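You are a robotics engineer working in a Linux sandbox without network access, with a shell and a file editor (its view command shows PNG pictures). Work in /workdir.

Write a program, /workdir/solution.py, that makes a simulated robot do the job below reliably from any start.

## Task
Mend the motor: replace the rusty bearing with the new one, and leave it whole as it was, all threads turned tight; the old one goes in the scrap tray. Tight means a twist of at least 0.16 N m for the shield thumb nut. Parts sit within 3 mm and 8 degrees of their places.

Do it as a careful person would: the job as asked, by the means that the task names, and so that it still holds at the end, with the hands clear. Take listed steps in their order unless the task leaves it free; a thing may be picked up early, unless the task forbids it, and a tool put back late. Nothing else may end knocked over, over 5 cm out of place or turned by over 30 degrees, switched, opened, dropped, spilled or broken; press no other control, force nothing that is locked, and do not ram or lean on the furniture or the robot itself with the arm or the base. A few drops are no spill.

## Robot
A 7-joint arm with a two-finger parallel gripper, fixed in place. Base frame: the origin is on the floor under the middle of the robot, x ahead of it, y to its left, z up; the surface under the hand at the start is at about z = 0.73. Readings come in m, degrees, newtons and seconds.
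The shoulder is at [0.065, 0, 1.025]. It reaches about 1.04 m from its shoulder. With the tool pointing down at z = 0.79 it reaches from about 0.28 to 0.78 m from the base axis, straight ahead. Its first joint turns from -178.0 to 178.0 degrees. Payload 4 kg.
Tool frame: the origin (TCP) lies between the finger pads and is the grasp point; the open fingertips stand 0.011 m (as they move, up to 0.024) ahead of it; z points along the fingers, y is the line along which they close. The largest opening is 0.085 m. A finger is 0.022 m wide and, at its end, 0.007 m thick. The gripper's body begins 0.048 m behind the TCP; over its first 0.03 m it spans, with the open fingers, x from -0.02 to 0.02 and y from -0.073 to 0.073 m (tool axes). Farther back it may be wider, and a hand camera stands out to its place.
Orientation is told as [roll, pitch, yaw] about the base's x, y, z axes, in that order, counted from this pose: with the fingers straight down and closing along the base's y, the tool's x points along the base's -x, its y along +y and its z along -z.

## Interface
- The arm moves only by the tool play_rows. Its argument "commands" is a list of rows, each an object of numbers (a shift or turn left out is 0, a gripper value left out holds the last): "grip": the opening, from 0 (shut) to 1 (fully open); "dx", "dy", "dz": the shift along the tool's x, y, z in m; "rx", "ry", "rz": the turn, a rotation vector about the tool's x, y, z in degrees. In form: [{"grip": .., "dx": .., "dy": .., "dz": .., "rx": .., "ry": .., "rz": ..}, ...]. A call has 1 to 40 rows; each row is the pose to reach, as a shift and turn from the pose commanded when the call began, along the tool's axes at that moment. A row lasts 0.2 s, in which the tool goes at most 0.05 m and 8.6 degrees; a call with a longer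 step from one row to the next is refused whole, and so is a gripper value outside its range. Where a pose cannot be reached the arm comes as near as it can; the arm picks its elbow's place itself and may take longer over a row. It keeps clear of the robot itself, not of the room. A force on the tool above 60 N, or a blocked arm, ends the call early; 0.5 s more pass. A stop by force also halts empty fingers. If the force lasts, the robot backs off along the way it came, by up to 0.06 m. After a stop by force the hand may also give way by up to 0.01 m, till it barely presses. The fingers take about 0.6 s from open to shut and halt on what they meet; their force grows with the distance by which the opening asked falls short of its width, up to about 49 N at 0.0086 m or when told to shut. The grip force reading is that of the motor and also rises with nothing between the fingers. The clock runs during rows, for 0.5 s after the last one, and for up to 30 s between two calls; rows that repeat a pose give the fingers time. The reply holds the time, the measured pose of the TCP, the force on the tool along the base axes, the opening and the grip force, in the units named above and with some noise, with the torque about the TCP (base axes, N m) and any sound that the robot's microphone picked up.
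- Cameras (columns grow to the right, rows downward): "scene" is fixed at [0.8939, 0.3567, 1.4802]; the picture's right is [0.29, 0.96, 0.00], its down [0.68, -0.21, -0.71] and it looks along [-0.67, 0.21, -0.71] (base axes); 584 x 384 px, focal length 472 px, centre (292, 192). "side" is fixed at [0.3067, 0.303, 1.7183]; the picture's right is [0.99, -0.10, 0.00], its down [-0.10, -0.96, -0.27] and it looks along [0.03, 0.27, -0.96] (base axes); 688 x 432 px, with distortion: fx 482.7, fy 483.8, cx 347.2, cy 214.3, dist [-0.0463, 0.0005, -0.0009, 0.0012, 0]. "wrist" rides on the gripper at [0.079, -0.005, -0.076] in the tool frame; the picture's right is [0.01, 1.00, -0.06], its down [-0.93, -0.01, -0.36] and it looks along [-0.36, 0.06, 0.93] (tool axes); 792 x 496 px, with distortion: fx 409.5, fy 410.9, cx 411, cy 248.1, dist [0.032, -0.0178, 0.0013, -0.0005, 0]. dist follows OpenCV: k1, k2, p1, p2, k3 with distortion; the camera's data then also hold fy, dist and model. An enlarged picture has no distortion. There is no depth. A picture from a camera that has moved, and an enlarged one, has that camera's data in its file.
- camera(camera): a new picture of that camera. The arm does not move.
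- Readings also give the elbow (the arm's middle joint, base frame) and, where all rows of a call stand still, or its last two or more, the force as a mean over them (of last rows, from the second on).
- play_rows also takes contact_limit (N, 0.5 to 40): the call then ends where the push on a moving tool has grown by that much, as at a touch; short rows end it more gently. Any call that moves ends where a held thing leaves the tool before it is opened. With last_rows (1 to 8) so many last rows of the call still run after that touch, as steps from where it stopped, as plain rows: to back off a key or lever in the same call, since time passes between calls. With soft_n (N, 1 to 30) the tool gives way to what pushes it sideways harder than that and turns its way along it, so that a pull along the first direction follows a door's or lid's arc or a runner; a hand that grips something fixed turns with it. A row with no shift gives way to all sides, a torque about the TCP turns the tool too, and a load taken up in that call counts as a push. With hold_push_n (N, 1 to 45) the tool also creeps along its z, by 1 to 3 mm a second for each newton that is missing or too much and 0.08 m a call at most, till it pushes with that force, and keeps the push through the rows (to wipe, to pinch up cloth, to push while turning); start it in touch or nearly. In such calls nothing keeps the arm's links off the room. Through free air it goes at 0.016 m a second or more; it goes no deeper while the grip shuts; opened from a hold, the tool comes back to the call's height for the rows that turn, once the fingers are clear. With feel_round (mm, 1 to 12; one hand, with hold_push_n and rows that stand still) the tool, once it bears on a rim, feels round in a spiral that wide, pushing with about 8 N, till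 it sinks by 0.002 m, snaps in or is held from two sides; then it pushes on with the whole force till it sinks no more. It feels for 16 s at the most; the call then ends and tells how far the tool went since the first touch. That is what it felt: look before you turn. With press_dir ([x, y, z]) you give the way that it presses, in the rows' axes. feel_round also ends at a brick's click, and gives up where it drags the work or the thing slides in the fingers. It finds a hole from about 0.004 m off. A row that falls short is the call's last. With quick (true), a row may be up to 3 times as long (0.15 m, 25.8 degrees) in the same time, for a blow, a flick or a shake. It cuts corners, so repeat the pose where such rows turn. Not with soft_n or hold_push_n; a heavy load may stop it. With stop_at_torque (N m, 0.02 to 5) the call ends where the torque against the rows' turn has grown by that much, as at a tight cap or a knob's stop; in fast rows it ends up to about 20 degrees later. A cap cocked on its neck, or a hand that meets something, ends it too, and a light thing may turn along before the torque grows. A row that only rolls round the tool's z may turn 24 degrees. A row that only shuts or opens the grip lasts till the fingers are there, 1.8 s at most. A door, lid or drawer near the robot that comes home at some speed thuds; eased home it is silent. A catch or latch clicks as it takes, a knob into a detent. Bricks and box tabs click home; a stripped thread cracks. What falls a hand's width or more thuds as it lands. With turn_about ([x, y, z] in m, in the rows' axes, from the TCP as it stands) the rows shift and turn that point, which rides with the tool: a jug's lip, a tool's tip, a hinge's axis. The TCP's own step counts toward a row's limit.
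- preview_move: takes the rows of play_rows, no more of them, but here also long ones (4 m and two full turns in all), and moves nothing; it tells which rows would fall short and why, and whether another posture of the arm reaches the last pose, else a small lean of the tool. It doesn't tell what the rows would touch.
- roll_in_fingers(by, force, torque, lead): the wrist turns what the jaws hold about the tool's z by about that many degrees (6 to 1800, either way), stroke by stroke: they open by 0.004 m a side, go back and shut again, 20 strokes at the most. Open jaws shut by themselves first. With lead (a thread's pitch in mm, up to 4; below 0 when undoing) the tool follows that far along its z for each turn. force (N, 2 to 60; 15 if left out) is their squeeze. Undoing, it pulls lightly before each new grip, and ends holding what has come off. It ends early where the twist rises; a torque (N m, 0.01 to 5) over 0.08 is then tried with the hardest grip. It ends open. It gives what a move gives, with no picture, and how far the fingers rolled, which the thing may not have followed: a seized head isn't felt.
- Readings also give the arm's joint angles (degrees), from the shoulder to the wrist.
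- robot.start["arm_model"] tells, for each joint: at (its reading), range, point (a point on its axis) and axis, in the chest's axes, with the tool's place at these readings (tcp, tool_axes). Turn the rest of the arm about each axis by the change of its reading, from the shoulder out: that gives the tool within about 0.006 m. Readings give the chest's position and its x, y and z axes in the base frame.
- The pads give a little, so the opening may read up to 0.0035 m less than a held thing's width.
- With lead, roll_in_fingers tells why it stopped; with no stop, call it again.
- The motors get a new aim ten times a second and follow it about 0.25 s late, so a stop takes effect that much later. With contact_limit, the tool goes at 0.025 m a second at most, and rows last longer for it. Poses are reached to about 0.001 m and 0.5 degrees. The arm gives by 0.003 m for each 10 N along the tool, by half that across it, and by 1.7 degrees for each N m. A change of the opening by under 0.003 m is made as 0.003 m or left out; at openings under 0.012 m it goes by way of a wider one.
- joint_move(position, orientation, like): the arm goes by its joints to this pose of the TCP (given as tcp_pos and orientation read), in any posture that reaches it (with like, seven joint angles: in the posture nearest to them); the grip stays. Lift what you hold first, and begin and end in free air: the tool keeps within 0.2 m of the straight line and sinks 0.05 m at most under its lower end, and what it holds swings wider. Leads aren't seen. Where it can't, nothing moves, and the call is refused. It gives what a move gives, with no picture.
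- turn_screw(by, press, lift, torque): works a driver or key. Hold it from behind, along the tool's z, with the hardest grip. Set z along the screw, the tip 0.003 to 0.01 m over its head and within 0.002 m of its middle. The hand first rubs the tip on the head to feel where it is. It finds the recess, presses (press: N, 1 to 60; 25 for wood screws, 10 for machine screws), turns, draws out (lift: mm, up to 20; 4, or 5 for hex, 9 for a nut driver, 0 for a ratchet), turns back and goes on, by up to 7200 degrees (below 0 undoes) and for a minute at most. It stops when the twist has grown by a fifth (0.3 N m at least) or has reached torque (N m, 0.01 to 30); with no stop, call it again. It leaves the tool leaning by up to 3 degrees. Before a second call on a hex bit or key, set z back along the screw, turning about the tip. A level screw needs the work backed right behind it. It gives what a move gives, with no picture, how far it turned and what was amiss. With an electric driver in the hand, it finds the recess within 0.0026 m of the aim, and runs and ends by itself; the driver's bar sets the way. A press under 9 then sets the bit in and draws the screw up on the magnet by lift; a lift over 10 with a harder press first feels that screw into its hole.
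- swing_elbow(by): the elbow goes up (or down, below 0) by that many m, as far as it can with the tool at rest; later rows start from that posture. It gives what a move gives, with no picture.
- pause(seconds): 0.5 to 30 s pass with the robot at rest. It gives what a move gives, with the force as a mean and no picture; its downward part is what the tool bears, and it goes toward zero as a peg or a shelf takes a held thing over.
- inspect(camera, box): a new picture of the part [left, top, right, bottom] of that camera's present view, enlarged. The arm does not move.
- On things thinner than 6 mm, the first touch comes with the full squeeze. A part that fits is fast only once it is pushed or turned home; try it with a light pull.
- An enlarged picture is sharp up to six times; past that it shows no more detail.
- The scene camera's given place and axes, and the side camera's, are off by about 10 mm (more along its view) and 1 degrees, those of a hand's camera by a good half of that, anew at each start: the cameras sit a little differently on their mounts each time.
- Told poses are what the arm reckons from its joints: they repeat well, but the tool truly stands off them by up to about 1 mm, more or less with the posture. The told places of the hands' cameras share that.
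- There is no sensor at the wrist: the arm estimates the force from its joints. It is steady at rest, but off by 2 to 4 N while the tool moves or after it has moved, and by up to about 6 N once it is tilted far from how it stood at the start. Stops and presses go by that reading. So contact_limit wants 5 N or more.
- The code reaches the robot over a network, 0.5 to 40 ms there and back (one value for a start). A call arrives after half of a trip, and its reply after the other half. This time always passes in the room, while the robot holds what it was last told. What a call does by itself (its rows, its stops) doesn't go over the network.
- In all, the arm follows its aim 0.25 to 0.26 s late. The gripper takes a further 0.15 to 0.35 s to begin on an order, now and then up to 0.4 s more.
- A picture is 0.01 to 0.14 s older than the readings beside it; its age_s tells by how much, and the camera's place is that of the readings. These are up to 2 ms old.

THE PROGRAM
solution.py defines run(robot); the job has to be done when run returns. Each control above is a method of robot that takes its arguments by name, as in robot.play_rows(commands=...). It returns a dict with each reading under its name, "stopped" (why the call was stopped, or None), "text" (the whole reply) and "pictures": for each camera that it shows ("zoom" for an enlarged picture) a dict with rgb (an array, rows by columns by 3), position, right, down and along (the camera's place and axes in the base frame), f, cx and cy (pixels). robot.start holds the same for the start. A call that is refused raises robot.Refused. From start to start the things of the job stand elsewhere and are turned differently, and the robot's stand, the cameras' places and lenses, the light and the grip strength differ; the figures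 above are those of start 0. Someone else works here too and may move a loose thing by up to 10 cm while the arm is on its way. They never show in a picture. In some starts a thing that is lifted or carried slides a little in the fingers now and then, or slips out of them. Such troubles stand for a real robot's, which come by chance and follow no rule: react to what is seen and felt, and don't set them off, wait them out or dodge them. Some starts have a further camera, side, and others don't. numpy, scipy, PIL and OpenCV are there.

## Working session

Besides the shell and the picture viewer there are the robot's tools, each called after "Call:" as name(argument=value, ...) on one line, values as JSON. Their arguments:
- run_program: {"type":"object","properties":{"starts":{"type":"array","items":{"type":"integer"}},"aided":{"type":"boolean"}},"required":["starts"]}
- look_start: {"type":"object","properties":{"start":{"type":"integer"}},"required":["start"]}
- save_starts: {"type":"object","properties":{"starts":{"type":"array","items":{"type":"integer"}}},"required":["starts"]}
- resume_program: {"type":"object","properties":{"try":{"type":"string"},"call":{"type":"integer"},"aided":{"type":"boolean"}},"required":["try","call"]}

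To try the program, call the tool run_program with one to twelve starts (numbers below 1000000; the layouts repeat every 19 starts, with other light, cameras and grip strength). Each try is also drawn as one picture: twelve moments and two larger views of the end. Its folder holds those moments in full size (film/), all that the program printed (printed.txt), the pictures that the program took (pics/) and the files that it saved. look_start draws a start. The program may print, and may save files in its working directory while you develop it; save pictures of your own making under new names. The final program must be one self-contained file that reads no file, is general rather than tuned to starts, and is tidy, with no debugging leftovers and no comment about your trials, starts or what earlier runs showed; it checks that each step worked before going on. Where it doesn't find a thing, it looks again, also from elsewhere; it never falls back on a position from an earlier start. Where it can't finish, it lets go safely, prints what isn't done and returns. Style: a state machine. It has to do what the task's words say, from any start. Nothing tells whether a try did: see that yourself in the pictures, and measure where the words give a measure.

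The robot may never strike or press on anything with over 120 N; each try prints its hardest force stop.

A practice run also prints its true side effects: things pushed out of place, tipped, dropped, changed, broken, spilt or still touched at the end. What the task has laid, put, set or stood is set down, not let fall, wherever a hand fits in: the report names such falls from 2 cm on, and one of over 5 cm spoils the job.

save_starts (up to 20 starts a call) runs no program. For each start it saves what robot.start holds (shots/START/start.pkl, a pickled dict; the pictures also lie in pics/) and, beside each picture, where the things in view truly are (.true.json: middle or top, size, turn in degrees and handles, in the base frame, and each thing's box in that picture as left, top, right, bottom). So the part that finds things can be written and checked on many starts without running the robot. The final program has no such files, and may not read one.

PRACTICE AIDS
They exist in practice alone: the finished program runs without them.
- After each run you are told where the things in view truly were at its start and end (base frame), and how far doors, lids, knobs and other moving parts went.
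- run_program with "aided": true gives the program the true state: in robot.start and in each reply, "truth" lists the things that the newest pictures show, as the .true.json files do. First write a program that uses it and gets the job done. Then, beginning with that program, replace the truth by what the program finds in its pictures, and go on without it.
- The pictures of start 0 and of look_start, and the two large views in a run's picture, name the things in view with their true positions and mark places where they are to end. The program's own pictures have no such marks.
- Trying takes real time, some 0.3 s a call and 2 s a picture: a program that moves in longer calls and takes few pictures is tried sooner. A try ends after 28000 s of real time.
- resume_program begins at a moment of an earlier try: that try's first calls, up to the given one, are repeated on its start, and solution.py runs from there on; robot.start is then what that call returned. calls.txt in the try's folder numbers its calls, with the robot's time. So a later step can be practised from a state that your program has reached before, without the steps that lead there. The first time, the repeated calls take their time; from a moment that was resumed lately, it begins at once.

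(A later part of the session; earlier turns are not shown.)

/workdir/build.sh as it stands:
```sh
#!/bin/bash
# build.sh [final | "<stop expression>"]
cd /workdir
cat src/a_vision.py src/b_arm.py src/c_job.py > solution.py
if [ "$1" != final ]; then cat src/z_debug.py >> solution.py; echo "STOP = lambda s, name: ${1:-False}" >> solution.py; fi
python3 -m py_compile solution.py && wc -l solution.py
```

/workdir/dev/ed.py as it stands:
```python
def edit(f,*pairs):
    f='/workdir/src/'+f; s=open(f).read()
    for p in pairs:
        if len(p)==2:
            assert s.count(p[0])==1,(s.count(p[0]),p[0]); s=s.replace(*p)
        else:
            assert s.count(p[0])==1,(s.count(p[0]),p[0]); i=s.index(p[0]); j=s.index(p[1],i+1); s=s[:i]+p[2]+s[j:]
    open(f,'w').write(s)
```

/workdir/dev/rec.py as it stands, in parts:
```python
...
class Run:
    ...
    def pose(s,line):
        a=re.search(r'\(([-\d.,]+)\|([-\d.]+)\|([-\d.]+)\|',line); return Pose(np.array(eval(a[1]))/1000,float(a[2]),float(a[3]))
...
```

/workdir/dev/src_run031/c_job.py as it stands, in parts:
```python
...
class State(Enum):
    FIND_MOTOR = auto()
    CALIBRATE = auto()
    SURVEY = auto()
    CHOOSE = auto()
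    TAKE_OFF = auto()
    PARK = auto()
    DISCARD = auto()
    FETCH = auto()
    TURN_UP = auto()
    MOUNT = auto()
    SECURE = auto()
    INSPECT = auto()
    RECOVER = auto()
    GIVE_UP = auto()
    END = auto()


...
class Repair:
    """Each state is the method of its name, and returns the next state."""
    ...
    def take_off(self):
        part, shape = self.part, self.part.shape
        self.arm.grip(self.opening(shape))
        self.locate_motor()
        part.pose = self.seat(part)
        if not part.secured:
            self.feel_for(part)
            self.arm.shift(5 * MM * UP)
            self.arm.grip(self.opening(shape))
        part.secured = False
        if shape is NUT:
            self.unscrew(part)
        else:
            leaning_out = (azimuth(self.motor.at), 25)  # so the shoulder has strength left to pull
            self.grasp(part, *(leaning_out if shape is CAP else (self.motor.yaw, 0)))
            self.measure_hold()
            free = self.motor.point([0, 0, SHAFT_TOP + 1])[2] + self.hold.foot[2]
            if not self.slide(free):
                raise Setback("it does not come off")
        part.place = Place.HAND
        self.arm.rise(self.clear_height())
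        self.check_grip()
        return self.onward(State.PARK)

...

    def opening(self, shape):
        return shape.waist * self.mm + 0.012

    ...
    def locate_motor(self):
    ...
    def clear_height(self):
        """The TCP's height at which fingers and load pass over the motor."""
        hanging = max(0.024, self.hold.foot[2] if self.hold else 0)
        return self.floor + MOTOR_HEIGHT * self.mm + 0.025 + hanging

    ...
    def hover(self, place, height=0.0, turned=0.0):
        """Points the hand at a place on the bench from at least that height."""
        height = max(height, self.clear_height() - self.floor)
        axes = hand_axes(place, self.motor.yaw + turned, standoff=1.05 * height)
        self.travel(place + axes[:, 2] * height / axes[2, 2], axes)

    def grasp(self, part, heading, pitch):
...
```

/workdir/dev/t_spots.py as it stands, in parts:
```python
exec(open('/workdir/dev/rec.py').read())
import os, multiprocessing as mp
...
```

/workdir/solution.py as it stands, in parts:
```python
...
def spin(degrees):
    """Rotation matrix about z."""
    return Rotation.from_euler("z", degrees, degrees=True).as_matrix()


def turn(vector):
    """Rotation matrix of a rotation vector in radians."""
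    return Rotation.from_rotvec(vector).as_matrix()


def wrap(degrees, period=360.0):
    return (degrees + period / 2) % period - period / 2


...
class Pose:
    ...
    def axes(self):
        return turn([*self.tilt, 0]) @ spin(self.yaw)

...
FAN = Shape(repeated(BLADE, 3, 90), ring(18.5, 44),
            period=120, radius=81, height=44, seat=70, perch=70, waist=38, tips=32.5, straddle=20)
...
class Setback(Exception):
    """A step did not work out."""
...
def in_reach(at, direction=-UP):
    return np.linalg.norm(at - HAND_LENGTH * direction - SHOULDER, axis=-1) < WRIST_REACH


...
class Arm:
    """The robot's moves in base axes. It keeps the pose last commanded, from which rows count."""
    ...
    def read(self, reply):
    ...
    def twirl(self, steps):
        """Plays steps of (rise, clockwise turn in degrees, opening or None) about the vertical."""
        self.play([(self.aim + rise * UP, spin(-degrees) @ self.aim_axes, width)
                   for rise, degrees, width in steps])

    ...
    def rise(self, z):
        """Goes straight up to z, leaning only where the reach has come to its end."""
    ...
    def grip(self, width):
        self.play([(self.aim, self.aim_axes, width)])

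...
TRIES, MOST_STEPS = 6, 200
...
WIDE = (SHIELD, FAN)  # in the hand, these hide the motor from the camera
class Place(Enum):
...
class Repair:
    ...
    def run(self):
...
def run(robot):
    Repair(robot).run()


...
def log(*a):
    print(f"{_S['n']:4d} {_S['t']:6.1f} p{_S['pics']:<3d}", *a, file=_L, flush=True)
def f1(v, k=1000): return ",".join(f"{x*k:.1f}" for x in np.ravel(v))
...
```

```bash
cd /workdir && cat > /tmp/e6.py <<'E'
import sys; sys.path.insert(0,'/workdir/dev')
from ed import edit
edit('c_job.py',
('''    INSPECT = auto()
''','''    INSPECT = auto()
    ALIGN_FAN = auto()
'''),
('''        self.locate_motor()
        self.hover(self.motor.at, 0.25)
        print("The motor is mended.")
        return State.END
''','''        self.locate_motor()
        if abs(self.fan_drift()) > 4:
            return State.ALIGN_FAN
        self.hover(self.motor.at, 0.25)
        print("The motor is mended.")
        return State.END

    def align_fan(self):
        """Turns the fan, which spins freely on its shaft, back to the heading that it had."""
        self.part = fan = self.fan
        fan.pose = replace(self.seat(fan), yaw=fan.pose.yaw)
        self.arm.grip(self.opening(FAN))
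        self.grasp(fan, self.motor.yaw, 0)
        self.arm.twirl([(0, self.fan_drift() * f, None) for f in np.linspace(0.1, 1, 10)])
        self.hold = None
        self.arm.grip(self.opening(FAN))
        self.arm.rise(self.clear_height())
        return State.INSPECT
'''),
('''    def opening(self, shape):''','''    def fan_drift(self):
        """How far the fan has spun since it was mounted; the motor's heading is read from its blades."""
        return wrap(self.seat(self.fan).yaw - self.fan.pose.yaw, FAN.period)

    def opening(self, shape):'''))
E
python3 /tmp/e6.py; ./build.sh; cat > dev/exp_align.py <<'E'
def _choose(s):
    seat = s.seat(s.fan); s.fan.pose = replace(seat, yaw=seat.yaw + (25 if s.motor.size > 1 else -12)); print("goal", s.fan.pose.yaw); return State.INSPECT
Repair.choose = _choose; Repair.is_scrapped = lambda s: True
E
cat dev/exp_align.py >> solution.py
```

```text
1635 solution.py
```

Call:
run_program(starts=[218,208,215], aided=true)

```text
start 218: the program ran to its end; ended at 57 s after 55 calls; force stops 0; side effects: none; picture: runs/032_start218/film.png
truly, at the start (base frame, m): new bearing middle [0.376, 0.551, 0.742], turned 4.0 degrees; motor end shield middle [0.213, 0.633, 0.807], turned 4.0 degrees; motor fan middle [0.212, 0.64, 0.835], turned 4.0 degrees; shield thumb nut middle [0.277, 0.638, 0.81], turned 4.0 degrees; shaft cap middle [0.213, 0.633, 0.867], turned 4.0 degrees; motor scrap top [0.509, 0.567, 0.74], turned 102.0 degrees
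truly, at the end (base frame, m): new bearing middle [0.376, 0.551, 0.742], turned 4.0 degrees; motor end shield middle [0.213, 0.633, 0.807], turned 4.0 degrees; motor fan middle [0.209, 0.639, 0.835], turned 29.0 degrees; shield thumb nut middle [0.149, 0.628, 0.81], turned 4.0 degrees; shield thumb nut middle [0.277, 0.638, 0.81], turned 4.0 degrees; shaft cap middle [0.213, 0.633, 0.867], turned 4.0 degrees; motor scrap top [0.509, 0.567, 0.74], turned 102.0 degrees; fan motor middle [0.213, 0.633, 0.803], turned 4.0 degrees; motor job board middle [0.213, 0.623, 0.731], turned 4.0 degrees; motor leaflet middle [0.242, 0.973, 0.857], turned 5.0 degrees; scrap tray middle [0.509, 0.567, 0.747], turned 102.0 degrees
goal 29.522219437034785
The motor is mended.
sim 57.3 real 65 calls 55 pics 19

start 208: the program ran to its end; ended at 64 s after 59 calls; force stops 0; side effects: none; picture: runs/032_start208/film.png
truly, at the start (base frame, m): new bearing middle [0.286, -0.502, 0.739], turned -97.0 degrees; motor end shield middle [0.398, -0.359, 0.796], turned -97.0 degrees; motor fan middle [0.404, -0.36, 0.82], turned -97.0 degrees; shield thumb nut middle [0.392, -0.414, 0.798], turned -97.0 degrees; shaft cap middle [0.398, -0.359, 0.848], turned -97.0 degrees; motor scrap top [0.272, -0.622, 0.738], turned -97.0 degrees
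truly, at the end (base frame, m): new bearing middle [0.286, -0.502, 0.739], turned -97.0 degrees; motor end shield middle [0.398, -0.359, 0.796], turned -97.0 degrees; motor fan middle [0.405, -0.361, 0.82], turned -109.0 degrees; shield thumb nut middle [0.392, -0.414, 0.798], turned -97.0 degrees; shaft cap middle [0.398, -0.359, 0.848], turned -97.0 degrees; motor scrap top [0.272, -0.622, 0.738], turned -97.0 degrees; fan motor middle [0.398, -0.359, 0.792], turned -97.0 degrees; motor job board middle [0.389, -0.358, 0.729], turned -97.0 degrees; motor leaflet middle [0.696, -0.443, 0.856], turned -102.0 degrees; scrap tray middle [0.272, -0.622, 0.745], turned -97.0 degrees
goal -108.91579393670825
The motor is mended.
sim 63.8 real 70 calls 59 pics 19

start 215: the program ran to its end; ended at 58 s after 55 calls; force stops 0; side effects: none; picture: runs/032_start215/film.png
truly, at the start (base frame, m): new bearing middle [0.525, 0.511, 0.748], turned 5.0 degrees; motor end shield middle [0.361, 0.596, 0.81], turned 5.0 degrees; motor fan middle [0.36, 0.603, 0.837], turned 5.0 degrees; shield thumb nut middle [0.421, 0.601, 0.814], turned -15.0 degrees; shaft cap middle [0.361, 0.596, 0.867], turned 5.0 degrees; motor scrap top [0.657, 0.526, 0.748], turned -69.0 degrees
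truly, at the end (base frame, m): new bearing middle [0.525, 0.511, 0.748], turned 5.0 degrees; motor end shield middle [0.361, 0.596, 0.81], turned 5.0 degrees; motor fan middle [0.357, 0.603, 0.837], turned 29.0 degrees; shield thumb nut middle [0.3, 0.592, 0.813], turned 5.0 degrees; shield thumb nut middle [0.421, 0.601, 0.814], turned -15.0 degrees; shaft cap middle [0.361, 0.596, 0.867], turned 5.0 degrees; motor scrap top [0.657, 0.526, 0.748], turned -69.0 degrees; fan motor middle [0.361, 0.596, 0.806], turned 5.0 degrees; motor job board middle [0.361, 0.587, 0.737], turned 5.0 degrees; motor leaflet middle [0.267, 0.883, 0.864], turned 12.0 degrees; scrap tray middle [0.657, 0.526, 0.755], turned -69.0 degrees
goal 29.573201729516676
The motor is mended.
sim 57.6 real 67 calls 55 pics 17
```

```bash
cd /workdir; cat > dev/exp_drop3.py <<'E'
_play = Arm.play; _D = {"rng": None, "done": set()}; TRIES = 4
def _play2(arm, steps, **options):
    J = globals().get("JOB")
    if _D["rng"] is None: _D["rng"] = np.random.default_rng(int(np.asarray(arm.robot.start["pictures"]["wrist"]["rgb"]).sum()))
    rng = _D["rng"]
    if not (J and J.part and J.part.place is Place.HAND and J.hold) or options or len(steps) < 4 or J.part.astray: return _play(arm, steps, **options)
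    key = (J.part.name, J.old.place is Place.TRAY); way = steps[-1][0] - arm.aim
    if key in _D["done"] or np.linalg.norm(way) < .06 or way[2] < -.03 or rng.random() < (.8 if way[2] > .05 else 0): return _play(arm, steps, **options)
    _D["done"].add(key)
    if rng.random() < (.6 if J.part.shape in WIDE else .15): return _play(arm, steps, **options)
    i = rng.integers(1, len(steps) - 1); tip = spin(rng.uniform(0, 360)) @ [rng.uniform(0, .08 if J.part.shape in WIDE else .2), 0, 0]
    if not all(in_reach(a, turn(tip) @ x[:, 2]) for a, x, _ in steps): tip = -tip
    if Rotation.from_matrix(arm.aim_axes.T @ steps[0][1]).magnitude() > .04: tip = tip * 0
    with suppress(Setback, arm.robot.Refused): _play(arm, [(a, turn(tip * min(1, (n + 1) / 2)) @ x, J.part.shape.waist * J.mm + .005 if n >= i else None) for n, (a, x, _) in enumerate(steps[:i + 3])])
    with suppress(Setback): _play(arm, [(arm.aim, arm.aim_axes, 0)])
    log("EXP drop", key, "at", f1((arm.at - J.motor.at) @ J.motor.axes()))
    J.setbacks.clear(); raise Setback("test drop")
Arm.play = _play2
import builtins
def print(*a):
    if "test drop" not in str(a[0]): builtins.print(*a)
MOST_STEPS = 400
E
./build.sh; cat dev/exp_drop3.py >> solution.py
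```

```text
1635 solution.py
```

Call:
run_program(starts=[113,115,116,102,120,121,122,123,124,125,126,127], aided=true)

```text
start 113: the program ran to its end; ended at 0 s after 0 calls; force stops 0; side effects: none; picture: runs/033_start113/film.png
truly, at the start (base frame, m): new bearing middle [0.286, -0.502, 0.739], turned -97.0 degrees; motor end shield middle [0.398, -0.359, 0.796], turned -97.0 degrees; motor fan middle [0.404, -0.36, 0.82], turned -97.0 degrees; shield thumb nut middle [0.392, -0.414, 0.798], turned -97.0 degrees; shaft cap middle [0.398, -0.359, 0.848], turned -97.0 degrees; motor scrap top [0.272, -0.622, 0.738], turned -97.0 degrees; fan motor middle [0.398, -0.359, 0.792], turned -97.0 degrees; motor job board middle [0.389, -0.358, 0.729], turned -97.0 degrees; blue shirt middle [0.637, 0.098, 0.771], its own corners (two of the hem, then the upper outer ends) [[0.634, 0.004, 0.73], [0.619, 0.111, 0.729], [0.755, 0.003, 0.739], [0.569, 0.036, 0.728]], the middle of its top edge [0.682, 0.204, 0.732], 12% lying open; motor leaflet middle [0.696, -0.443, 0.856], turned -102.0 degrees
truly, at the end (base frame, m): new bearing middle [0.286, -0.502, 0.739], turned -97.0 degrees; motor end shield middle [0.398, -0.359, 0.796], turned -97.0 degrees; motor fan middle [0.404, -0.36, 0.82], turned -97.0 degrees; shield thumb nut middle [0.392, -0.414, 0.798], turned -97.0 degrees; shaft cap middle [0.398, -0.359, 0.848], turned -97.0 degrees; motor scrap top [0.272, -0.622, 0.738], turned -97.0 degrees; fan motor middle [0.398, -0.359, 0.792], turned -97.0 degrees; motor job board middle [0.389, -0.358, 0.729], turned -97.0 degrees; blue shirt middle [0.637, 0.098, 0.771], its own corners (two of the hem, then the upper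 outer ends) [[0.634, 0.004, 0.73], [0.619, 0.111, 0.729], [0.755, 0.003, 0.739], [0.569, 0.036, 0.728]], the middle of its top edge [0.682, 0.204, 0.732], 12% lying open; motor leaflet middle [0.696, -0.443, 0.856], turned -102.0 degrees
Traceback (most recent call last):
  File "solution.py", line 1630, in run
    JOB = Repair(_Rob(robot)); JOB.run()
                               ~~~~~~~^^
  File "solution.py", line 754, in run
    state = getattr(self, state.name.lower())()
  File "solution.py", line 1605, in f
    if name.upper() in State.__members__: log("STATE", name, self.part.name if self.part else "", int(time.time() - _T0))
                                          ~~~^^^^^^^^^^^^^^^^^^^^^^^^^^^^^^^^^^^^^^^^^^^^^^^^^^^^^^^^^^^^^^^^^^^^^^^^^^^^
  File "solution.py", line 1582, in log
    print(f"{_S['n']:4d} {_S['t']:6.1f} p{_S['pics']:<3d}", *a, file=_L, flush=True)
    ~~~~~^^^^^^^^^^^^^^^^^^^^^^^^^^^^^^^^^^^^^^^^^^^^^^^^^^^^^^^^^^^^^^^^^^^^^^^^^^^
TypeError: print() got an unexpected keyword argument 'file'

sim 0 real 0 calls 0 pics 0

start 115: the program ran to its end; ended at 0 s after 0 calls; force stops 0; side effects: none; picture: runs/033_start115/film.png
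truly, at the start (base frame, m): new bearing middle [0.235, 0.486, 0.745], turned 57.0 degrees; motor end shield middle [0.083, 0.636, 0.819], turned 15.0 degrees; motor fan middle [0.082, 0.643, 0.846], turned 15.0 degrees; shield thumb nut middle [0.024, 0.621, 0.824], turned -38.0 degrees; shield thumb nut middle [0.143, 0.652, 0.822], turned 15.0 degrees; shaft cap middle [0.083, 0.636, 0.876], turned 15.0 degrees; motor scrap top [0.368, 0.616, 0.755], turned 15.0 degrees; fan motor middle [0.083, 0.636, 0.815], turned 15.0 degrees
truly, at the end (base frame, m): new bearing middle [0.235, 0.486, 0.745], turned 57.0 degrees; motor end shield middle [0.083, 0.636, 0.819], turned 15.0 degrees; motor fan middle [0.082, 0.643, 0.846], turned 15.0 degrees; shield thumb nut middle [0.024, 0.621, 0.824], turned -38.0 degrees; shield thumb nut middle [0.143, 0.652, 0.822], turned 15.0 degrees; shaft cap middle [0.083, 0.636, 0.876], turned 15.0 degrees; motor scrap top [0.368, 0.616, 0.755], turned 15.0 degrees; fan motor middle [0.083, 0.636, 0.815], turned 15.0 degrees
Traceback (most recent call last):
  File "solution.py", line 1630, in run
    JOB = Repair(_Rob(robot)); JOB.run()
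                               ~~~~~~~^^
  File "solution.py", line 754, in run
    state = getattr(self, state.name.lower())()
  File "solution.py", line 1605, in f
    if name.upper() in State.__members__: log("STATE", name, self.part.name if self.part else "", int(time.time() - _T0))
                                          ~~~^^^^^^^^^^^^^^^^^^^^^^^^^^^^^^^^^^^^^^^^^^^^^^^^^^^^^^^^^^^^^^^^^^^^^^^^^^^^
  File "solution.py", line 1582, in log
    print(f"{_S['n']:4d} {_S['t']:6.1f} p{_S['pics']:<3d}", *a, file=_L, flush=True)
    ~~~~~^^^^^^^^^^^^^^^^^^^^^^^^^^^^^^^^^^^^^^^^^^^^^^^^^^^^^^^^^^^^^^^^^^^^^^^^^^^
TypeError: print() got an unexpected keyword argument 'file'

sim 0 real 0 calls 0 pics 0

start 116: the program ran to its end; ended at 0 s after 0 calls; force stops 0; side effects: none; picture: runs/033_start116/film.png
truly, at the start (base frame, m): new bearing middle [0.584, 0.349, 0.745], turned -8.0 degrees; motor end shield middle [0.451, 0.468, 0.807], turned -8.0 degrees; motor fan middle [0.452, 0.475, 0.833], turned -8.0 degrees; shield thumb nut middle [0.511, 0.46, 0.81], turned -8.0 degrees; shaft cap middle [0.451, 0.468, 0.863], turned -8.0 degrees; motor scrap top [0.7, 0.332, 0.744], turned -8.0 degrees; fan motor middle [0.451, 0.468, 0.803], turned -8.0 degrees; motor job board middle [0.45, 0.458, 0.734], turned -8.0 degrees; scrap tray middle [0.7, 0.332, 0.751], turned -8.0 degrees
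truly, at the end (base frame, m): new bearing middle [0.584, 0.349, 0.745], turned -8.0 degrees; motor end shield middle [0.451, 0.468, 0.807], turned -8.0 degrees; motor fan middle [0.452, 0.475, 0.833], turned -8.0 degrees; shield thumb nut middle [0.511, 0.46, 0.81], turned -8.0 degrees; shaft cap middle [0.451, 0.468, 0.863], turned -8.0 degrees; motor scrap top [0.7, 0.332, 0.744], turned -8.0 degrees; fan motor middle [0.451, 0.468, 0.803], turned -8.0 degrees; motor job board middle [0.45, 0.458, 0.734], turned -8.0 degrees; scrap tray middle [0.7, 0.332, 0.751], turned -8.0 degrees
Traceback (most recent call last):
  File "solution.py", line 1630, in run
    JOB = Repair(_Rob(robot)); JOB.run()
                               ~~~~~~~^^
  File "solution.py", line 754, in run
    state = getattr(self, state.name.lower())()
  File "solution.py", line 1605, in f
    if name.upper() in State.__members__: log("STATE", name, self.part.name if self.part else "", int(time.time() - _T0))
                                          ~~~^^^^^^^^^^^^^^^^^^^^^^^^^^^^^^^^^^^^^^^^^^^^^^^^^^^^^^^^^^^^^^^^^^^^^^^^^^^^
  File "solution.py", line 1582, in log
    print(f"{_S['n']:4d} {_S['t']:6.1f} p{_S['pics']:<3d}", *a, file=_L, flush=True)
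    ~~~~~^^^^^^^^^^^^^^^^^^^^^^^^^^^^^^^^^^^^^^^^^^^^^^^^^^^^^^^^^^^^^^^^^^^^^^^^^^^
TypeError: print() got an unexpected keyword argument 'file'

sim 0 real 0 calls 0 pics 0

start 102: the program ran to its end; ended at 0 s after 0 calls; force stops 0; side effects: none; picture: runs/033_start102/film.png
truly, at the start (base frame, m): new bearing middle [0.532, 0.406, 0.753], turned 5.0 degrees; motor end shield middle [0.367, 0.487, 0.812], turned 5.0 degrees; motor fan middle [0.367, 0.494, 0.837], turned 5.0 degrees; shield thumb nut middle [0.309, 0.483, 0.815], turned 5.0 degrees; shield thumb nut middle [0.425, 0.492, 0.817], turned -18.0 degrees; shaft cap middle [0.367, 0.487, 0.866], turned 5.0 degrees; motor scrap top [0.652, 0.403, 0.752], turned -177.0 degrees; blue shirt middle [-0.128, 0.632, 0.784], its own corners (two of the hem, then the upper outer ends) [[-0.035, 0.647, 0.744], [-0.137, 0.612, 0.742], [-0.058, 0.767, 0.752], [-0.054, 0.578, 0.742]], the middle of its top edge [-0.24, 0.655, 0.745], 12% lying open; washing basket middle [-0.138, 0.653, 0.78], turned 95.0 degrees; fan motor middle [0.367, 0.487, 0.808], turned 5.0 degrees; motor job board middle [0.368, 0.478, 0.742], turned 5.0 degrees
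truly, at the end (base frame, m): new bearing middle [0.532, 0.406, 0.753], turned 5.0 degrees; motor end shield middle [0.367, 0.487, 0.812], turned 5.0 degrees; motor fan middle [0.367, 0.494, 0.837], turned 5.0 degrees; shield thumb nut middle [0.309, 0.483, 0.815], turned 5.0 degrees; shield thumb nut middle [0.425, 0.492, 0.817], turned -18.0 degrees; shaft cap middle [0.367, 0.487, 0.866], turned 5.0 degrees; motor scrap top [0.652, 0.403, 0.752], turned -177.0 degrees; blue shirt middle [-0.128, 0.632, 0.784], its own corners (two of the hem, then the upper outer ends) [[-0.035, 0.647, 0.744], [-0.137, 0.612, 0.742], [-0.058, 0.767, 0.752], [-0.054, 0.578, 0.742]], the middle of its top edge [-0.24, 0.655, 0.745], 12% lying open; washing basket middle [-0.138, 0.653, 0.78], turned 95.0 degrees; fan motor middle [0.367, 0.487, 0.808], turned 5.0 degrees; motor job board middle [0.368, 0.478, 0.742], turned 5.0 degrees
Traceback (most recent call last):
  File "solution.py", line 1630, in run
    JOB = Repair(_Rob(robot)); JOB.run()
                               ~~~~~~~^^
  File "solution.py", line 754, in run
    state = getattr(self, state.name.lower())()
  File "solution.py", line 1605, in f
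    if name.upper() in State.__members__: log("STATE", name, self.part.name if self.part else "", int(time.time() - _T0))
                                          ~~~^^^^^^^^^^^^^^^^^^^^^^^^^^^^^^^^^^^^^^^^^^^^^^^^^^^^^^^^^^^^^^^^^^^^^^^^^^^^
  File "solution.py", line 1582, in log
    print(f"{_S['n']:4d} {_S['t']:6.1f} p{_S['pics']:<3d}", *a, file=_L, flush=True)
    ~~~~~^^^^^^^^^^^^^^^^^^^^^^^^^^^^^^^^^^^^^^^^^^^^^^^^^^^^^^^^^^^^^^^^^^^^^^^^^^^
TypeError: print() got an unexpected keyword argument 'file'

sim 0 real 0 calls 0 pics 0

start 120: the program ran to its end; ended at 0 s after 0 calls; force stops 0; side effects: none; picture: runs/033_start120/film.png
truly, at the start (base frame, m): new bearing middle [0.525, 0.51, 0.748], turned 4.0 degrees; motor end shield middle [0.361, 0.596, 0.81], turned 4.0 degrees; motor fan middle [0.36, 0.603, 0.837], turned 4.0 degrees; shield thumb nut middle [0.422, 0.601, 0.814], turned -16.0 degrees; shaft cap middle [0.361, 0.596, 0.867], turned 4.0 degrees; motor scrap top [0.657, 0.526, 0.748], turned -69.0 degrees; fan motor middle [0.361, 0.596, 0.806], turned 4.0 degrees; motor job board middle [0.362, 0.586, 0.737], turned 4.0 degrees
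truly, at the end (base frame, m): new bearing middle [0.525, 0.51, 0.748], turned 4.0 degrees; motor end shield middle [0.361, 0.596, 0.81], turned 4.0 degrees; motor fan middle [0.36, 0.603, 0.837], turned 4.0 degrees; shield thumb nut middle [0.422, 0.601, 0.814], turned -16.0 degrees; shaft cap middle [0.361, 0.596, 0.867], turned 4.0 degrees; motor scrap top [0.657, 0.526, 0.748], turned -69.0 degrees; fan motor middle [0.361, 0.596, 0.806], turned 4.0 degrees; motor job board middle [0.362, 0.586, 0.737], turned 4.0 degrees
Traceback (most recent call last):
  File "solution.py", line 1630, in run
    JOB = Repair(_Rob(robot)); JOB.run()
                               ~~~~~~~^^
  File "solution.py", line 754, in run
    state = getattr(self, state.name.lower())()
  File "solution.py", line 1605, in f
    if name.upper() in State.__members__: log("STATE", name, self.part.name if self.part else "", int(time.time() - _T0))
                                          ~~~^^^^^^^^^^^^^^^^^^^^^^^^^^^^^^^^^^^^^^^^^^^^^^^^^^^^^^^^^^^^^^^^^^^^^^^^^^^^
  File "solution.py", line 1582, in log
    print(f"{_S['n']:4d} {_S['t']:6.1f} p{_S['pics']:<3d}", *a, file=_L, flush=True)
    ~~~~~^^^^^^^^^^^^^^^^^^^^^^^^^^^^^^^^^^^^^^^^^^^^^^^^^^^^^^^^^^^^^^^^^^^^^^^^^^^
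TypeError: print() got an unexpected keyword argument 'file'

sim 0 real 0 calls 0 pics 0

start 121: the program ran to its end; ended at 0 s after 0 calls; force stops 0; side effects: none; picture: runs/033_start121/film.png
truly, at the start (base frame, m): new bearing middle [0.532, 0.406, 0.753], turned 5.0 degrees; motor end shield middle [0.367, 0.488, 0.812], turned 5.0 degrees; motor fan middle [0.366, 0.494, 0.837], turned 5.0 degrees; shield thumb nut middle [0.309, 0.483, 0.815], turned 5.0 degrees; shield thumb nut middle [0.425, 0.492, 0.817], turned -18.0 degrees; shaft cap middle [0.367, 0.488, 0.866], turned 5.0 degrees; motor scrap top [0.652, 0.403, 0.752], turned -177.0 degrees; fan motor middle [0.367, 0.488, 0.808], turned 5.0 degrees; motor job board middle [0.368, 0.478, 0.742], turned 5.0 degrees; blue shirt middle [-0.128, 0.632, 0.784], its own corners (two of the hem, then the upper outer ends) [[-0.035, 0.647, 0.744], [-0.137, 0.612, 0.742], [-0.058, 0.767, 0.752], [-0.054, 0.578, 0.742]], the middle of its top edge [-0.241, 0.655, 0.745], 12% lying open
truly, at the end (base frame, m): new bearing middle [0.532, 0.406, 0.753], turned 5.0 degrees; motor end shield middle [0.367, 0.488, 0.812], turned 5.0 degrees; motor fan middle [0.366, 0.494, 0.837], turned 5.0 degrees; shield thumb nut middle [0.309, 0.483, 0.815], turned 5.0 degrees; shield thumb nut middle [0.425, 0.492, 0.817], turned -18.0 degrees; shaft cap middle [0.367, 0.488, 0.866], turned 5.0 degrees; motor scrap top [0.652, 0.403, 0.752], turned -177.0 degrees; fan motor middle [0.367, 0.488, 0.808], turned 5.0 degrees; motor job board middle [0.368, 0.478, 0.742], turned 5.0 degrees; blue shirt middle [-0.128, 0.632, 0.784], its own corners (two of the hem, then the upper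 outer ends) [[-0.035, 0.647, 0.744], [-0.137, 0.612, 0.742], [-0.058, 0.767, 0.752], [-0.054, 0.578, 0.742]], the middle of its top edge [-0.241, 0.655, 0.745], 12% lying open
Traceback (most recent call last):
  File "solution.py", line 1630, in run
    JOB = Repair(_Rob(robot)); JOB.run()
                               ~~~~~~~^^
  File "solution.py", line 754, in run
    state = getattr(self, state.name.lower())()
  File "solution.py", line 1605, in f
    if name.upper() in State.__members__: log("STATE", name, self.part.name if self.part else "", int(time.time() - _T0))
                                          ~~~^^^^^^^^^^^^^^^^^^^^^^^^^^^^^^^^^^^^^^^^^^^^^^^^^^^^^^^^^^^^^^^^^^^^^^^^^^^^
  File "solution.py", line 1582, in log
    print(f"{_S['n']:4d} {_S['t']:6.1f} p{_S['pics']:<3d}", *a, file=_L, flush=True)
    ~~~~~^^^^^^^^^^^^^^^^^^^^^^^^^^^^^^^^^^^^^^^^^^^^^^^^^^^^^^^^^^^^^^^^^^^^^^^^^^^
TypeError: print() got an unexpected keyword argument 'file'

sim 0 real 0 calls 0 pics 0

start 122: the program ran to its end; ended at 0 s after 0 calls; force stops 0; side effects: none; picture: runs/033_start122/film.png
truly, at the start (base frame, m): new bearing middle [0.431, 0.47, 0.748], turned 13.0 degrees; motor end shield middle [0.264, 0.528, 0.806], turned 13.0 degrees; motor fan middle [0.263, 0.534, 0.831], turned 13.0 degrees; shield thumb nut middle [0.32, 0.541, 0.809], turned 13.0 degrees; shaft cap middle [0.264, 0.528, 0.86], turned 13.0 degrees; motor scrap top [0.545, 0.497, 0.747], turned 13.0 degrees; fan motor middle [0.264, 0.528, 0.802], turned 13.0 degrees
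truly, at the end (base frame, m): new bearing middle [0.431, 0.47, 0.748], turned 13.0 degrees; motor end shield middle [0.264, 0.528, 0.806], turned 13.0 degrees; motor fan middle [0.263, 0.534, 0.831], turned 13.0 degrees; shield thumb nut middle [0.32, 0.541, 0.809], turned 13.0 degrees; shaft cap middle [0.264, 0.528, 0.86], turned 13.0 degrees; motor scrap top [0.545, 0.497, 0.747], turned 13.0 degrees; fan motor middle [0.264, 0.528, 0.802], turned 13.0 degrees
Traceback (most recent call last):
  File "solution.py", line 1630, in run
    JOB = Repair(_Rob(robot)); JOB.run()
                               ~~~~~~~^^
  File "solution.py", line 754, in run
    state = getattr(self, state.name.lower())()
  File "solution.py", line 1605, in f
    if name.upper() in State.__members__: log("STATE", name, self.part.name if self.part else "", int(time.time() - _T0))
                                          ~~~^^^^^^^^^^^^^^^^^^^^^^^^^^^^^^^^^^^^^^^^^^^^^^^^^^^^^^^^^^^^^^^^^^^^^^^^^^^^
  File "solution.py", line 1582, in log
    print(f"{_S['n']:4d} {_S['t']:6.1f} p{_S['pics']:<3d}", *a, file=_L, flush=True)
    ~~~~~^^^^^^^^^^^^^^^^^^^^^^^^^^^^^^^^^^^^^^^^^^^^^^^^^^^^^^^^^^^^^^^^^^^^^^^^^^^
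TypeError: print() got an unexpected keyword argument 'file'

sim 0 real 0 calls 0 pics 0

start 123: the program ran to its end; ended at 0 s after 0 calls; force stops 0; side effects: none; picture: runs/033_start123/film.png
truly, at the start (base frame, m): new bearing middle [0.376, 0.551, 0.742], turned 4.0 degrees; motor end shield middle [0.213, 0.633, 0.807], turned 4.0 degrees; motor fan middle [0.212, 0.64, 0.835], turned 4.0 degrees; shield thumb nut middle [0.149, 0.628, 0.81], turned 4.0 degrees; shaft cap middle [0.213, 0.633, 0.867], turned 4.0 degrees; motor scrap top [0.509, 0.567, 0.74], turned 102.0 degrees; fan motor middle [0.213, 0.633, 0.803], turned 4.0 degrees; motor job board middle [0.213, 0.623, 0.731], turned 4.0 degrees
truly, at the end (base frame, m): new bearing middle [0.376, 0.551, 0.742], turned 4.0 degrees; motor end shield middle [0.213, 0.633, 0.807], turned 4.0 degrees; motor fan middle [0.212, 0.64, 0.835], turned 4.0 degrees; shield thumb nut middle [0.149, 0.628, 0.81], turned 4.0 degrees; shaft cap middle [0.213, 0.633, 0.867], turned 4.0 degrees; motor scrap top [0.509, 0.567, 0.74], turned 102.0 degrees; fan motor middle [0.213, 0.633, 0.803], turned 4.0 degrees; motor job board middle [0.213, 0.623, 0.731], turned 4.0 degrees
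Traceback (most recent call last):
  File "solution.py", line 1630, in run
    JOB = Repair(_Rob(robot)); JOB.run()
                               ~~~~~~~^^
  File "solution.py", line 754, in run
    state = getattr(self, state.name.lower())()
  File "solution.py", line 1605, in f
    if name.upper() in State.__members__: log("STATE", name, self.part.name if self.part else "", int(time.time() - _T0))
                                          ~~~^^^^^^^^^^^^^^^^^^^^^^^^^^^^^^^^^^^^^^^^^^^^^^^^^^^^^^^^^^^^^^^^^^^^^^^^^^^^
  File "solution.py", line 1582, in log
    print(f"{_S['n']:4d} {_S['t']:6.1f} p{_S['pics']:<3d}", *a, file=_L, flush=True)
    ~~~~~^^^^^^^^^^^^^^^^^^^^^^^^^^^^^^^^^^^^^^^^^^^^^^^^^^^^^^^^^^^^^^^^^^^^^^^^^^^
TypeError: print() got an unexpected keyword argument 'file'

sim 0 real 0 calls 0 pics 0

start 124: the program ran to its end; ended at 0 s after 0 calls; force stops 0; side effects: none; picture: runs/033_start124/film.png
truly, at the start (base frame, m): new bearing middle [0.191, -0.61, 0.753], turned -105.0 degrees; motor end shield middle [0.321, -0.492, 0.812], turned -105.0 degrees; motor fan middle [0.327, -0.493, 0.837], turned -105.0 degrees; shield thumb nut middle [0.307, -0.547, 0.816], turned -153.0 degrees; shaft cap middle [0.321, -0.492, 0.866], turned -105.0 degrees; motor scrap top [0.162, -0.722, 0.752], turned -105.0 degrees; fan motor middle [0.321, -0.492, 0.808], turned -105.0 degrees; motor job board middle [0.312, -0.489, 0.743], turned -105.0 degrees; motor leaflet middle [0.62, -0.541, 0.87], turned -113.0 degrees
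truly, at the end (base frame, m): new bearing middle [0.191, -0.61, 0.753], turned -105.0 degrees; motor end shield middle [0.321, -0.492, 0.812], turned -105.0 degrees; motor fan middle [0.327, -0.493, 0.837], turned -105.0 degrees; shield thumb nut middle [0.307, -0.547, 0.816], turned -153.0 degrees; shaft cap middle [0.321, -0.492, 0.866], turned -105.0 degrees; motor scrap top [0.162, -0.722, 0.752], turned -105.0 degrees; fan motor middle [0.321, -0.492, 0.808], turned -105.0 degrees; motor job board middle [0.312, -0.489, 0.743], turned -105.0 degrees; motor leaflet middle [0.62, -0.541, 0.87], turned -113.0 degrees
Traceback (most recent call last):
  File "solution.py", line 1630, in run
    JOB = Repair(_Rob(robot)); JOB.run()
                               ~~~~~~~^^
  File "solution.py", line 754, in run
    state = getattr(self, state.name.lower())()
  File "solution.py", line 1605, in f
    if name.upper() in State.__members__: log("STATE", name, self.part.name if self.part else "", int(time.time() - _T0))
                                          ~~~^^^^^^^^^^^^^^^^^^^^^^^^^^^^^^^^^^^^^^^^^^^^^^^^^^^^^^^^^^^^^^^^^^^^^^^^^^^^
  File "solution.py", line 1582, in log
    print(f"{_S['n']:4d} {_S['t']:6.1f} p{_S['pics']:<3d}", *a, file=_L, flush=True)
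    ~~~~~^^^^^^^^^^^^^^^^^^^^^^^^^^^^^^^^^^^^^^^^^^^^^^^^^^^^^^^^^^^^^^^^^^^^^^^^^^^
TypeError: print() got an unexpected keyword argument 'file'

sim 0 real 0 calls 0 pics 0

start 125: the program ran to its end; ended at 0 s after 0 calls; force stops 0; side effects: none; picture: runs/033_start125/film.png
truly, at the start (base frame, m): new bearing middle [0.486, 0.473, 0.753], turned 10.0 degrees; motor end shield middle [0.323, 0.543, 0.814], turned 10.0 degrees; motor fan middle [0.321, 0.549, 0.84], turned 10.0 degrees; shield thumb nut middle [0.381, 0.553, 0.817], turned -142.0 degrees; shaft cap middle [0.323, 0.543, 0.869], turned 10.0 degrees; motor scrap top [0.6, 0.494, 0.752], turned 10.0 degrees
truly, at the end (base frame, m): new bearing middle [0.486, 0.473, 0.753], turned 10.0 degrees; motor end shield middle [0.323, 0.543, 0.814], turned 10.0 degrees; motor fan middle [0.321, 0.549, 0.84], turned 10.0 degrees; shield thumb nut middle [0.381, 0.553, 0.817], turned -142.0 degrees; shaft cap middle [0.323, 0.543, 0.869], turned 10.0 degrees; motor scrap top [0.6, 0.494, 0.752], turned 10.0 degrees
Traceback (most recent call last):
  File "solution.py", line 1630, in run
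    JOB = Repair(_Rob(robot)); JOB.run()
                               ~~~~~~~^^
  File "solution.py", line 754, in run
    state = getattr(self, state.name.lower())()
  File "solution.py", line 1605, in f
    if name.upper() in State.__members__: log("STATE", name, self.part.name if self.part else "", int(time.time() - _T0))
                                          ~~~^^^^^^^^^^^^^^^^^^^^^^^^^^^^^^^^^^^^^^^^^^^^^^^^^^^^^^^^^^^^^^^^^^^^^^^^^^^^
  File "solution.py", line 1582, in log
    print(f"{_S['n']:4d} {_S['t']:6.1f} p{_S['pics']:<3d}", *a, file=_L, flush=True)
    ~~~~~^^^^^^^^^^^^^^^^^^^^^^^^^^^^^^^^^^^^^^^^^^^^^^^^^^^^^^^^^^^^^^^^^^^^^^^^^^^
TypeError: print() got an unexpected keyword argument 'file'

sim 0 real 0 calls 0 pics 0

start 126: the program ran to its end; ended at 0 s after 0 calls; force stops 0; side effects: none; picture: runs/033_start126/film.png
truly, at the start (base frame, m): new bearing middle [0.428, 0.496, 0.751], turned 7.0 degrees; motor end shield middle [0.258, 0.576, 0.813], turned 7.0 degrees; motor fan middle [0.257, 0.582, 0.839], turned 7.0 degrees; shield thumb nut middle [0.198, 0.569, 0.817], turned -174.0 degrees; shield thumb nut middle [0.319, 0.583, 0.817], turned 59.0 degrees; shaft cap middle [0.258, 0.576, 0.87], turned 7.0 degrees; motor scrap top [0.562, 0.509, 0.75], turned -161.0 degrees; blue shirt middle [-0.242, 0.701, 0.782], its own corners (two of the hem, then the upper outer ends) [[-0.149, 0.72, 0.742], [-0.25, 0.681, 0.74], [-0.177, 0.838, 0.75], [-0.166, 0.65, 0.739]], the middle of its top edge [-0.355, 0.72, 0.743], 12% lying open; washing basket middle [-0.252, 0.722, 0.779], turned 97.0 degrees; fan motor middle [0.258, 0.576, 0.809], turned 7.0 degrees; motor job board middle [0.259, 0.566, 0.74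], turned 7.0 degrees
truly, at the end (base frame, m): new bearing middle [0.428, 0.496, 0.751], turned 7.0 degrees; motor end shield middle [0.258, 0.576, 0.813], turned 7.0 degrees; motor fan middle [0.257, 0.582, 0.839], turned 7.0 degrees; shield thumb nut middle [0.198, 0.569, 0.817], turned -174.0 degrees; shield thumb nut middle [0.319, 0.583, 0.817], turned 59.0 degrees; shaft cap middle [0.258, 0.576, 0.87], turned 7.0 degrees; motor scrap top [0.562, 0.509, 0.75], turned -161.0 degrees; blue shirt middle [-0.242, 0.701, 0.782], its own corners (two of the hem, then the upper outer ends) [[-0.149, 0.72, 0.742], [-0.25, 0.681, 0.74], [-0.177, 0.838, 0.75], [-0.166, 0.65, 0.739]], the middle of its top edge [-0.355, 0.72, 0.743], 12% lying open; washing basket middle [-0.252, 0.722, 0.779], turned 97.0 degrees; fan motor middle [0.258, 0.576, 0.809], turned 7.0 degrees; motor job board middle [0.259, 0.566, 0.74], turned 7.0 degrees
Traceback (most recent call last):
  File "solution.py", line 1630, in run
    JOB = Repair(_Rob(robot)); JOB.run()
                               ~~~~~~~^^
  File "solution.py", line 754, in run
    state = getattr(self, state.name.lower())()
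  File "solution.py", line 1605, in f
    if name.upper() in State.__members__: log("STATE", name, self.part.name if self.part else "", int(time.time() - _T0))
                                          ~~~^^^^^^^^^^^^^^^^^^^^^^^^^^^^^^^^^^^^^^^^^^^^^^^^^^^^^^^^^^^^^^^^^^^^^^^^^^^^
  File "solution.py", line 1582, in log
    print(f"{_S['n']:4d} {_S['t']:6.1f} p{_S['pics']:<3d}", *a, file=_L, flush=True)
    ~~~~~^^^^^^^^^^^^^^^^^^^^^^^^^^^^^^^^^^^^^^^^^^^^^^^^^^^^^^^^^^^^^^^^^^^^^^^^^^^
TypeError: print() got an unexpected keyword argument 'file'

sim 0 real 0 calls 0 pics 0

start 127: the program ran to its end; ended at 0 s after 0 calls; force stops 0; side effects: none; picture: runs/033_start127/film.png
truly, at the start (base frame, m): new bearing middle [0.553, 0.295, 0.748], turned -15.0 degrees; motor end shield middle [0.428, 0.431, 0.813], turned -15.0 degrees; motor fan middle [0.43, 0.437, 0.841], turned -15.0 degrees; shield thumb nut middle [0.367, 0.447, 0.816], turned -15.0 degrees; shaft cap middle [0.428, 0.431, 0.872], turned -15.0 degrees; motor scrap top [0.671, 0.265, 0.747], turned -15.0 degrees; scrap tray middle [0.671, 0.265, 0.754], turned -15.0 degrees; fan motor middle [0.428, 0.431, 0.809], turned -15.0 degrees; motor job board middle [0.426, 0.421, 0.737], turned -15.0 degrees
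truly, at the end (base frame, m): new bearing middle [0.553, 0.295, 0.748], turned -15.0 degrees; motor end shield middle [0.428, 0.431, 0.813], turned -15.0 degrees; motor fan middle [0.43, 0.437, 0.841], turned -15.0 degrees; shield thumb nut middle [0.367, 0.447, 0.816], turned -15.0 degrees; shaft cap middle [0.428, 0.431, 0.872], turned -15.0 degrees; motor scrap top [0.671, 0.265, 0.747], turned -15.0 degrees; scrap tray middle [0.671, 0.265, 0.754], turned -15.0 degrees; fan motor middle [0.428, 0.431, 0.809], turned -15.0 degrees; motor job board middle [0.426, 0.421, 0.737], turned -15.0 degrees
Traceback (most recent call last):
  File "solution.py", line 1630, in run
    JOB = Repair(_Rob(robot)); JOB.run()
                               ~~~~~~~^^
  File "solution.py", line 754, in run
    state = getattr(self, state.name.lower())()
  File "solution.py", line 1605, in f
    if name.upper() in State.__members__: log("STATE", name, self.part.name if self.part else "", int(time.time() - _T0))
                                          ~~~^^^^^^^^^^^^^^^^^^^^^^^^^^^^^^^^^^^^^^^^^^^^^^^^^^^^^^^^^^^^^^^^^^^^^^^^^^^^
  File "solution.py", line 1582, in log
    print(f"{_S['n']:4d} {_S['t']:6.1f} p{_S['pics']:<3d}", *a, file=_L, flush=True)
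    ~~~~~^^^^^^^^^^^^^^^^^^^^^^^^^^^^^^^^^^^^^^^^^^^^^^^^^^^^^^^^^^^^^^^^^^^^^^^^^^^
TypeError: print() got an unexpected keyword argument 'file'

sim 0 real 0 calls 0 pics 0
```

```bash
cd /workdir && sed -i 's/^def print(\*a):/def print(*a, **k):/; s/builtins.print(\*a)/builtins.print(*a, **k)/' dev/exp_drop3.py && ./build.sh && cat dev/exp_drop3.py >> solution.py && mkdir -p /tmp/rp && cd /tmp/rp && timeout 300 python3 - <<'E' 2>&1 | tail -5 | cut -c1-200
g={}; exec(open('/workdir/dev/rec.py').read(),g)
import sys; sys.path.insert(0,'/workdir'); import solution, numpy as np
rp=g['Replay'](g['Run']('031_start218')); rp.start['pictures']['wrist']['rgb']=np.ones((2,2))
solution.run(rp)
E
grep -e EXP -e STATE /tmp/rp/log.txt | tail -4
```

```text
1635 solution.py
               ~~~~~~~~~~~~~~~~~~^^^^^
  File "<string>", line 41, in call
AssertionError: ('pause', 'play_rows', 67)

sim 72.7 real 4 calls 65 pics 21
  44   46.5 p17  STATE take_off cap 4
  62   66.5 p21  STATE park cap 4
  64   71.4 p21  EXP drop ('cap', False) at 144.5,-30.3,192.1
  64   71.4 p21  STATE recover cap 4
```

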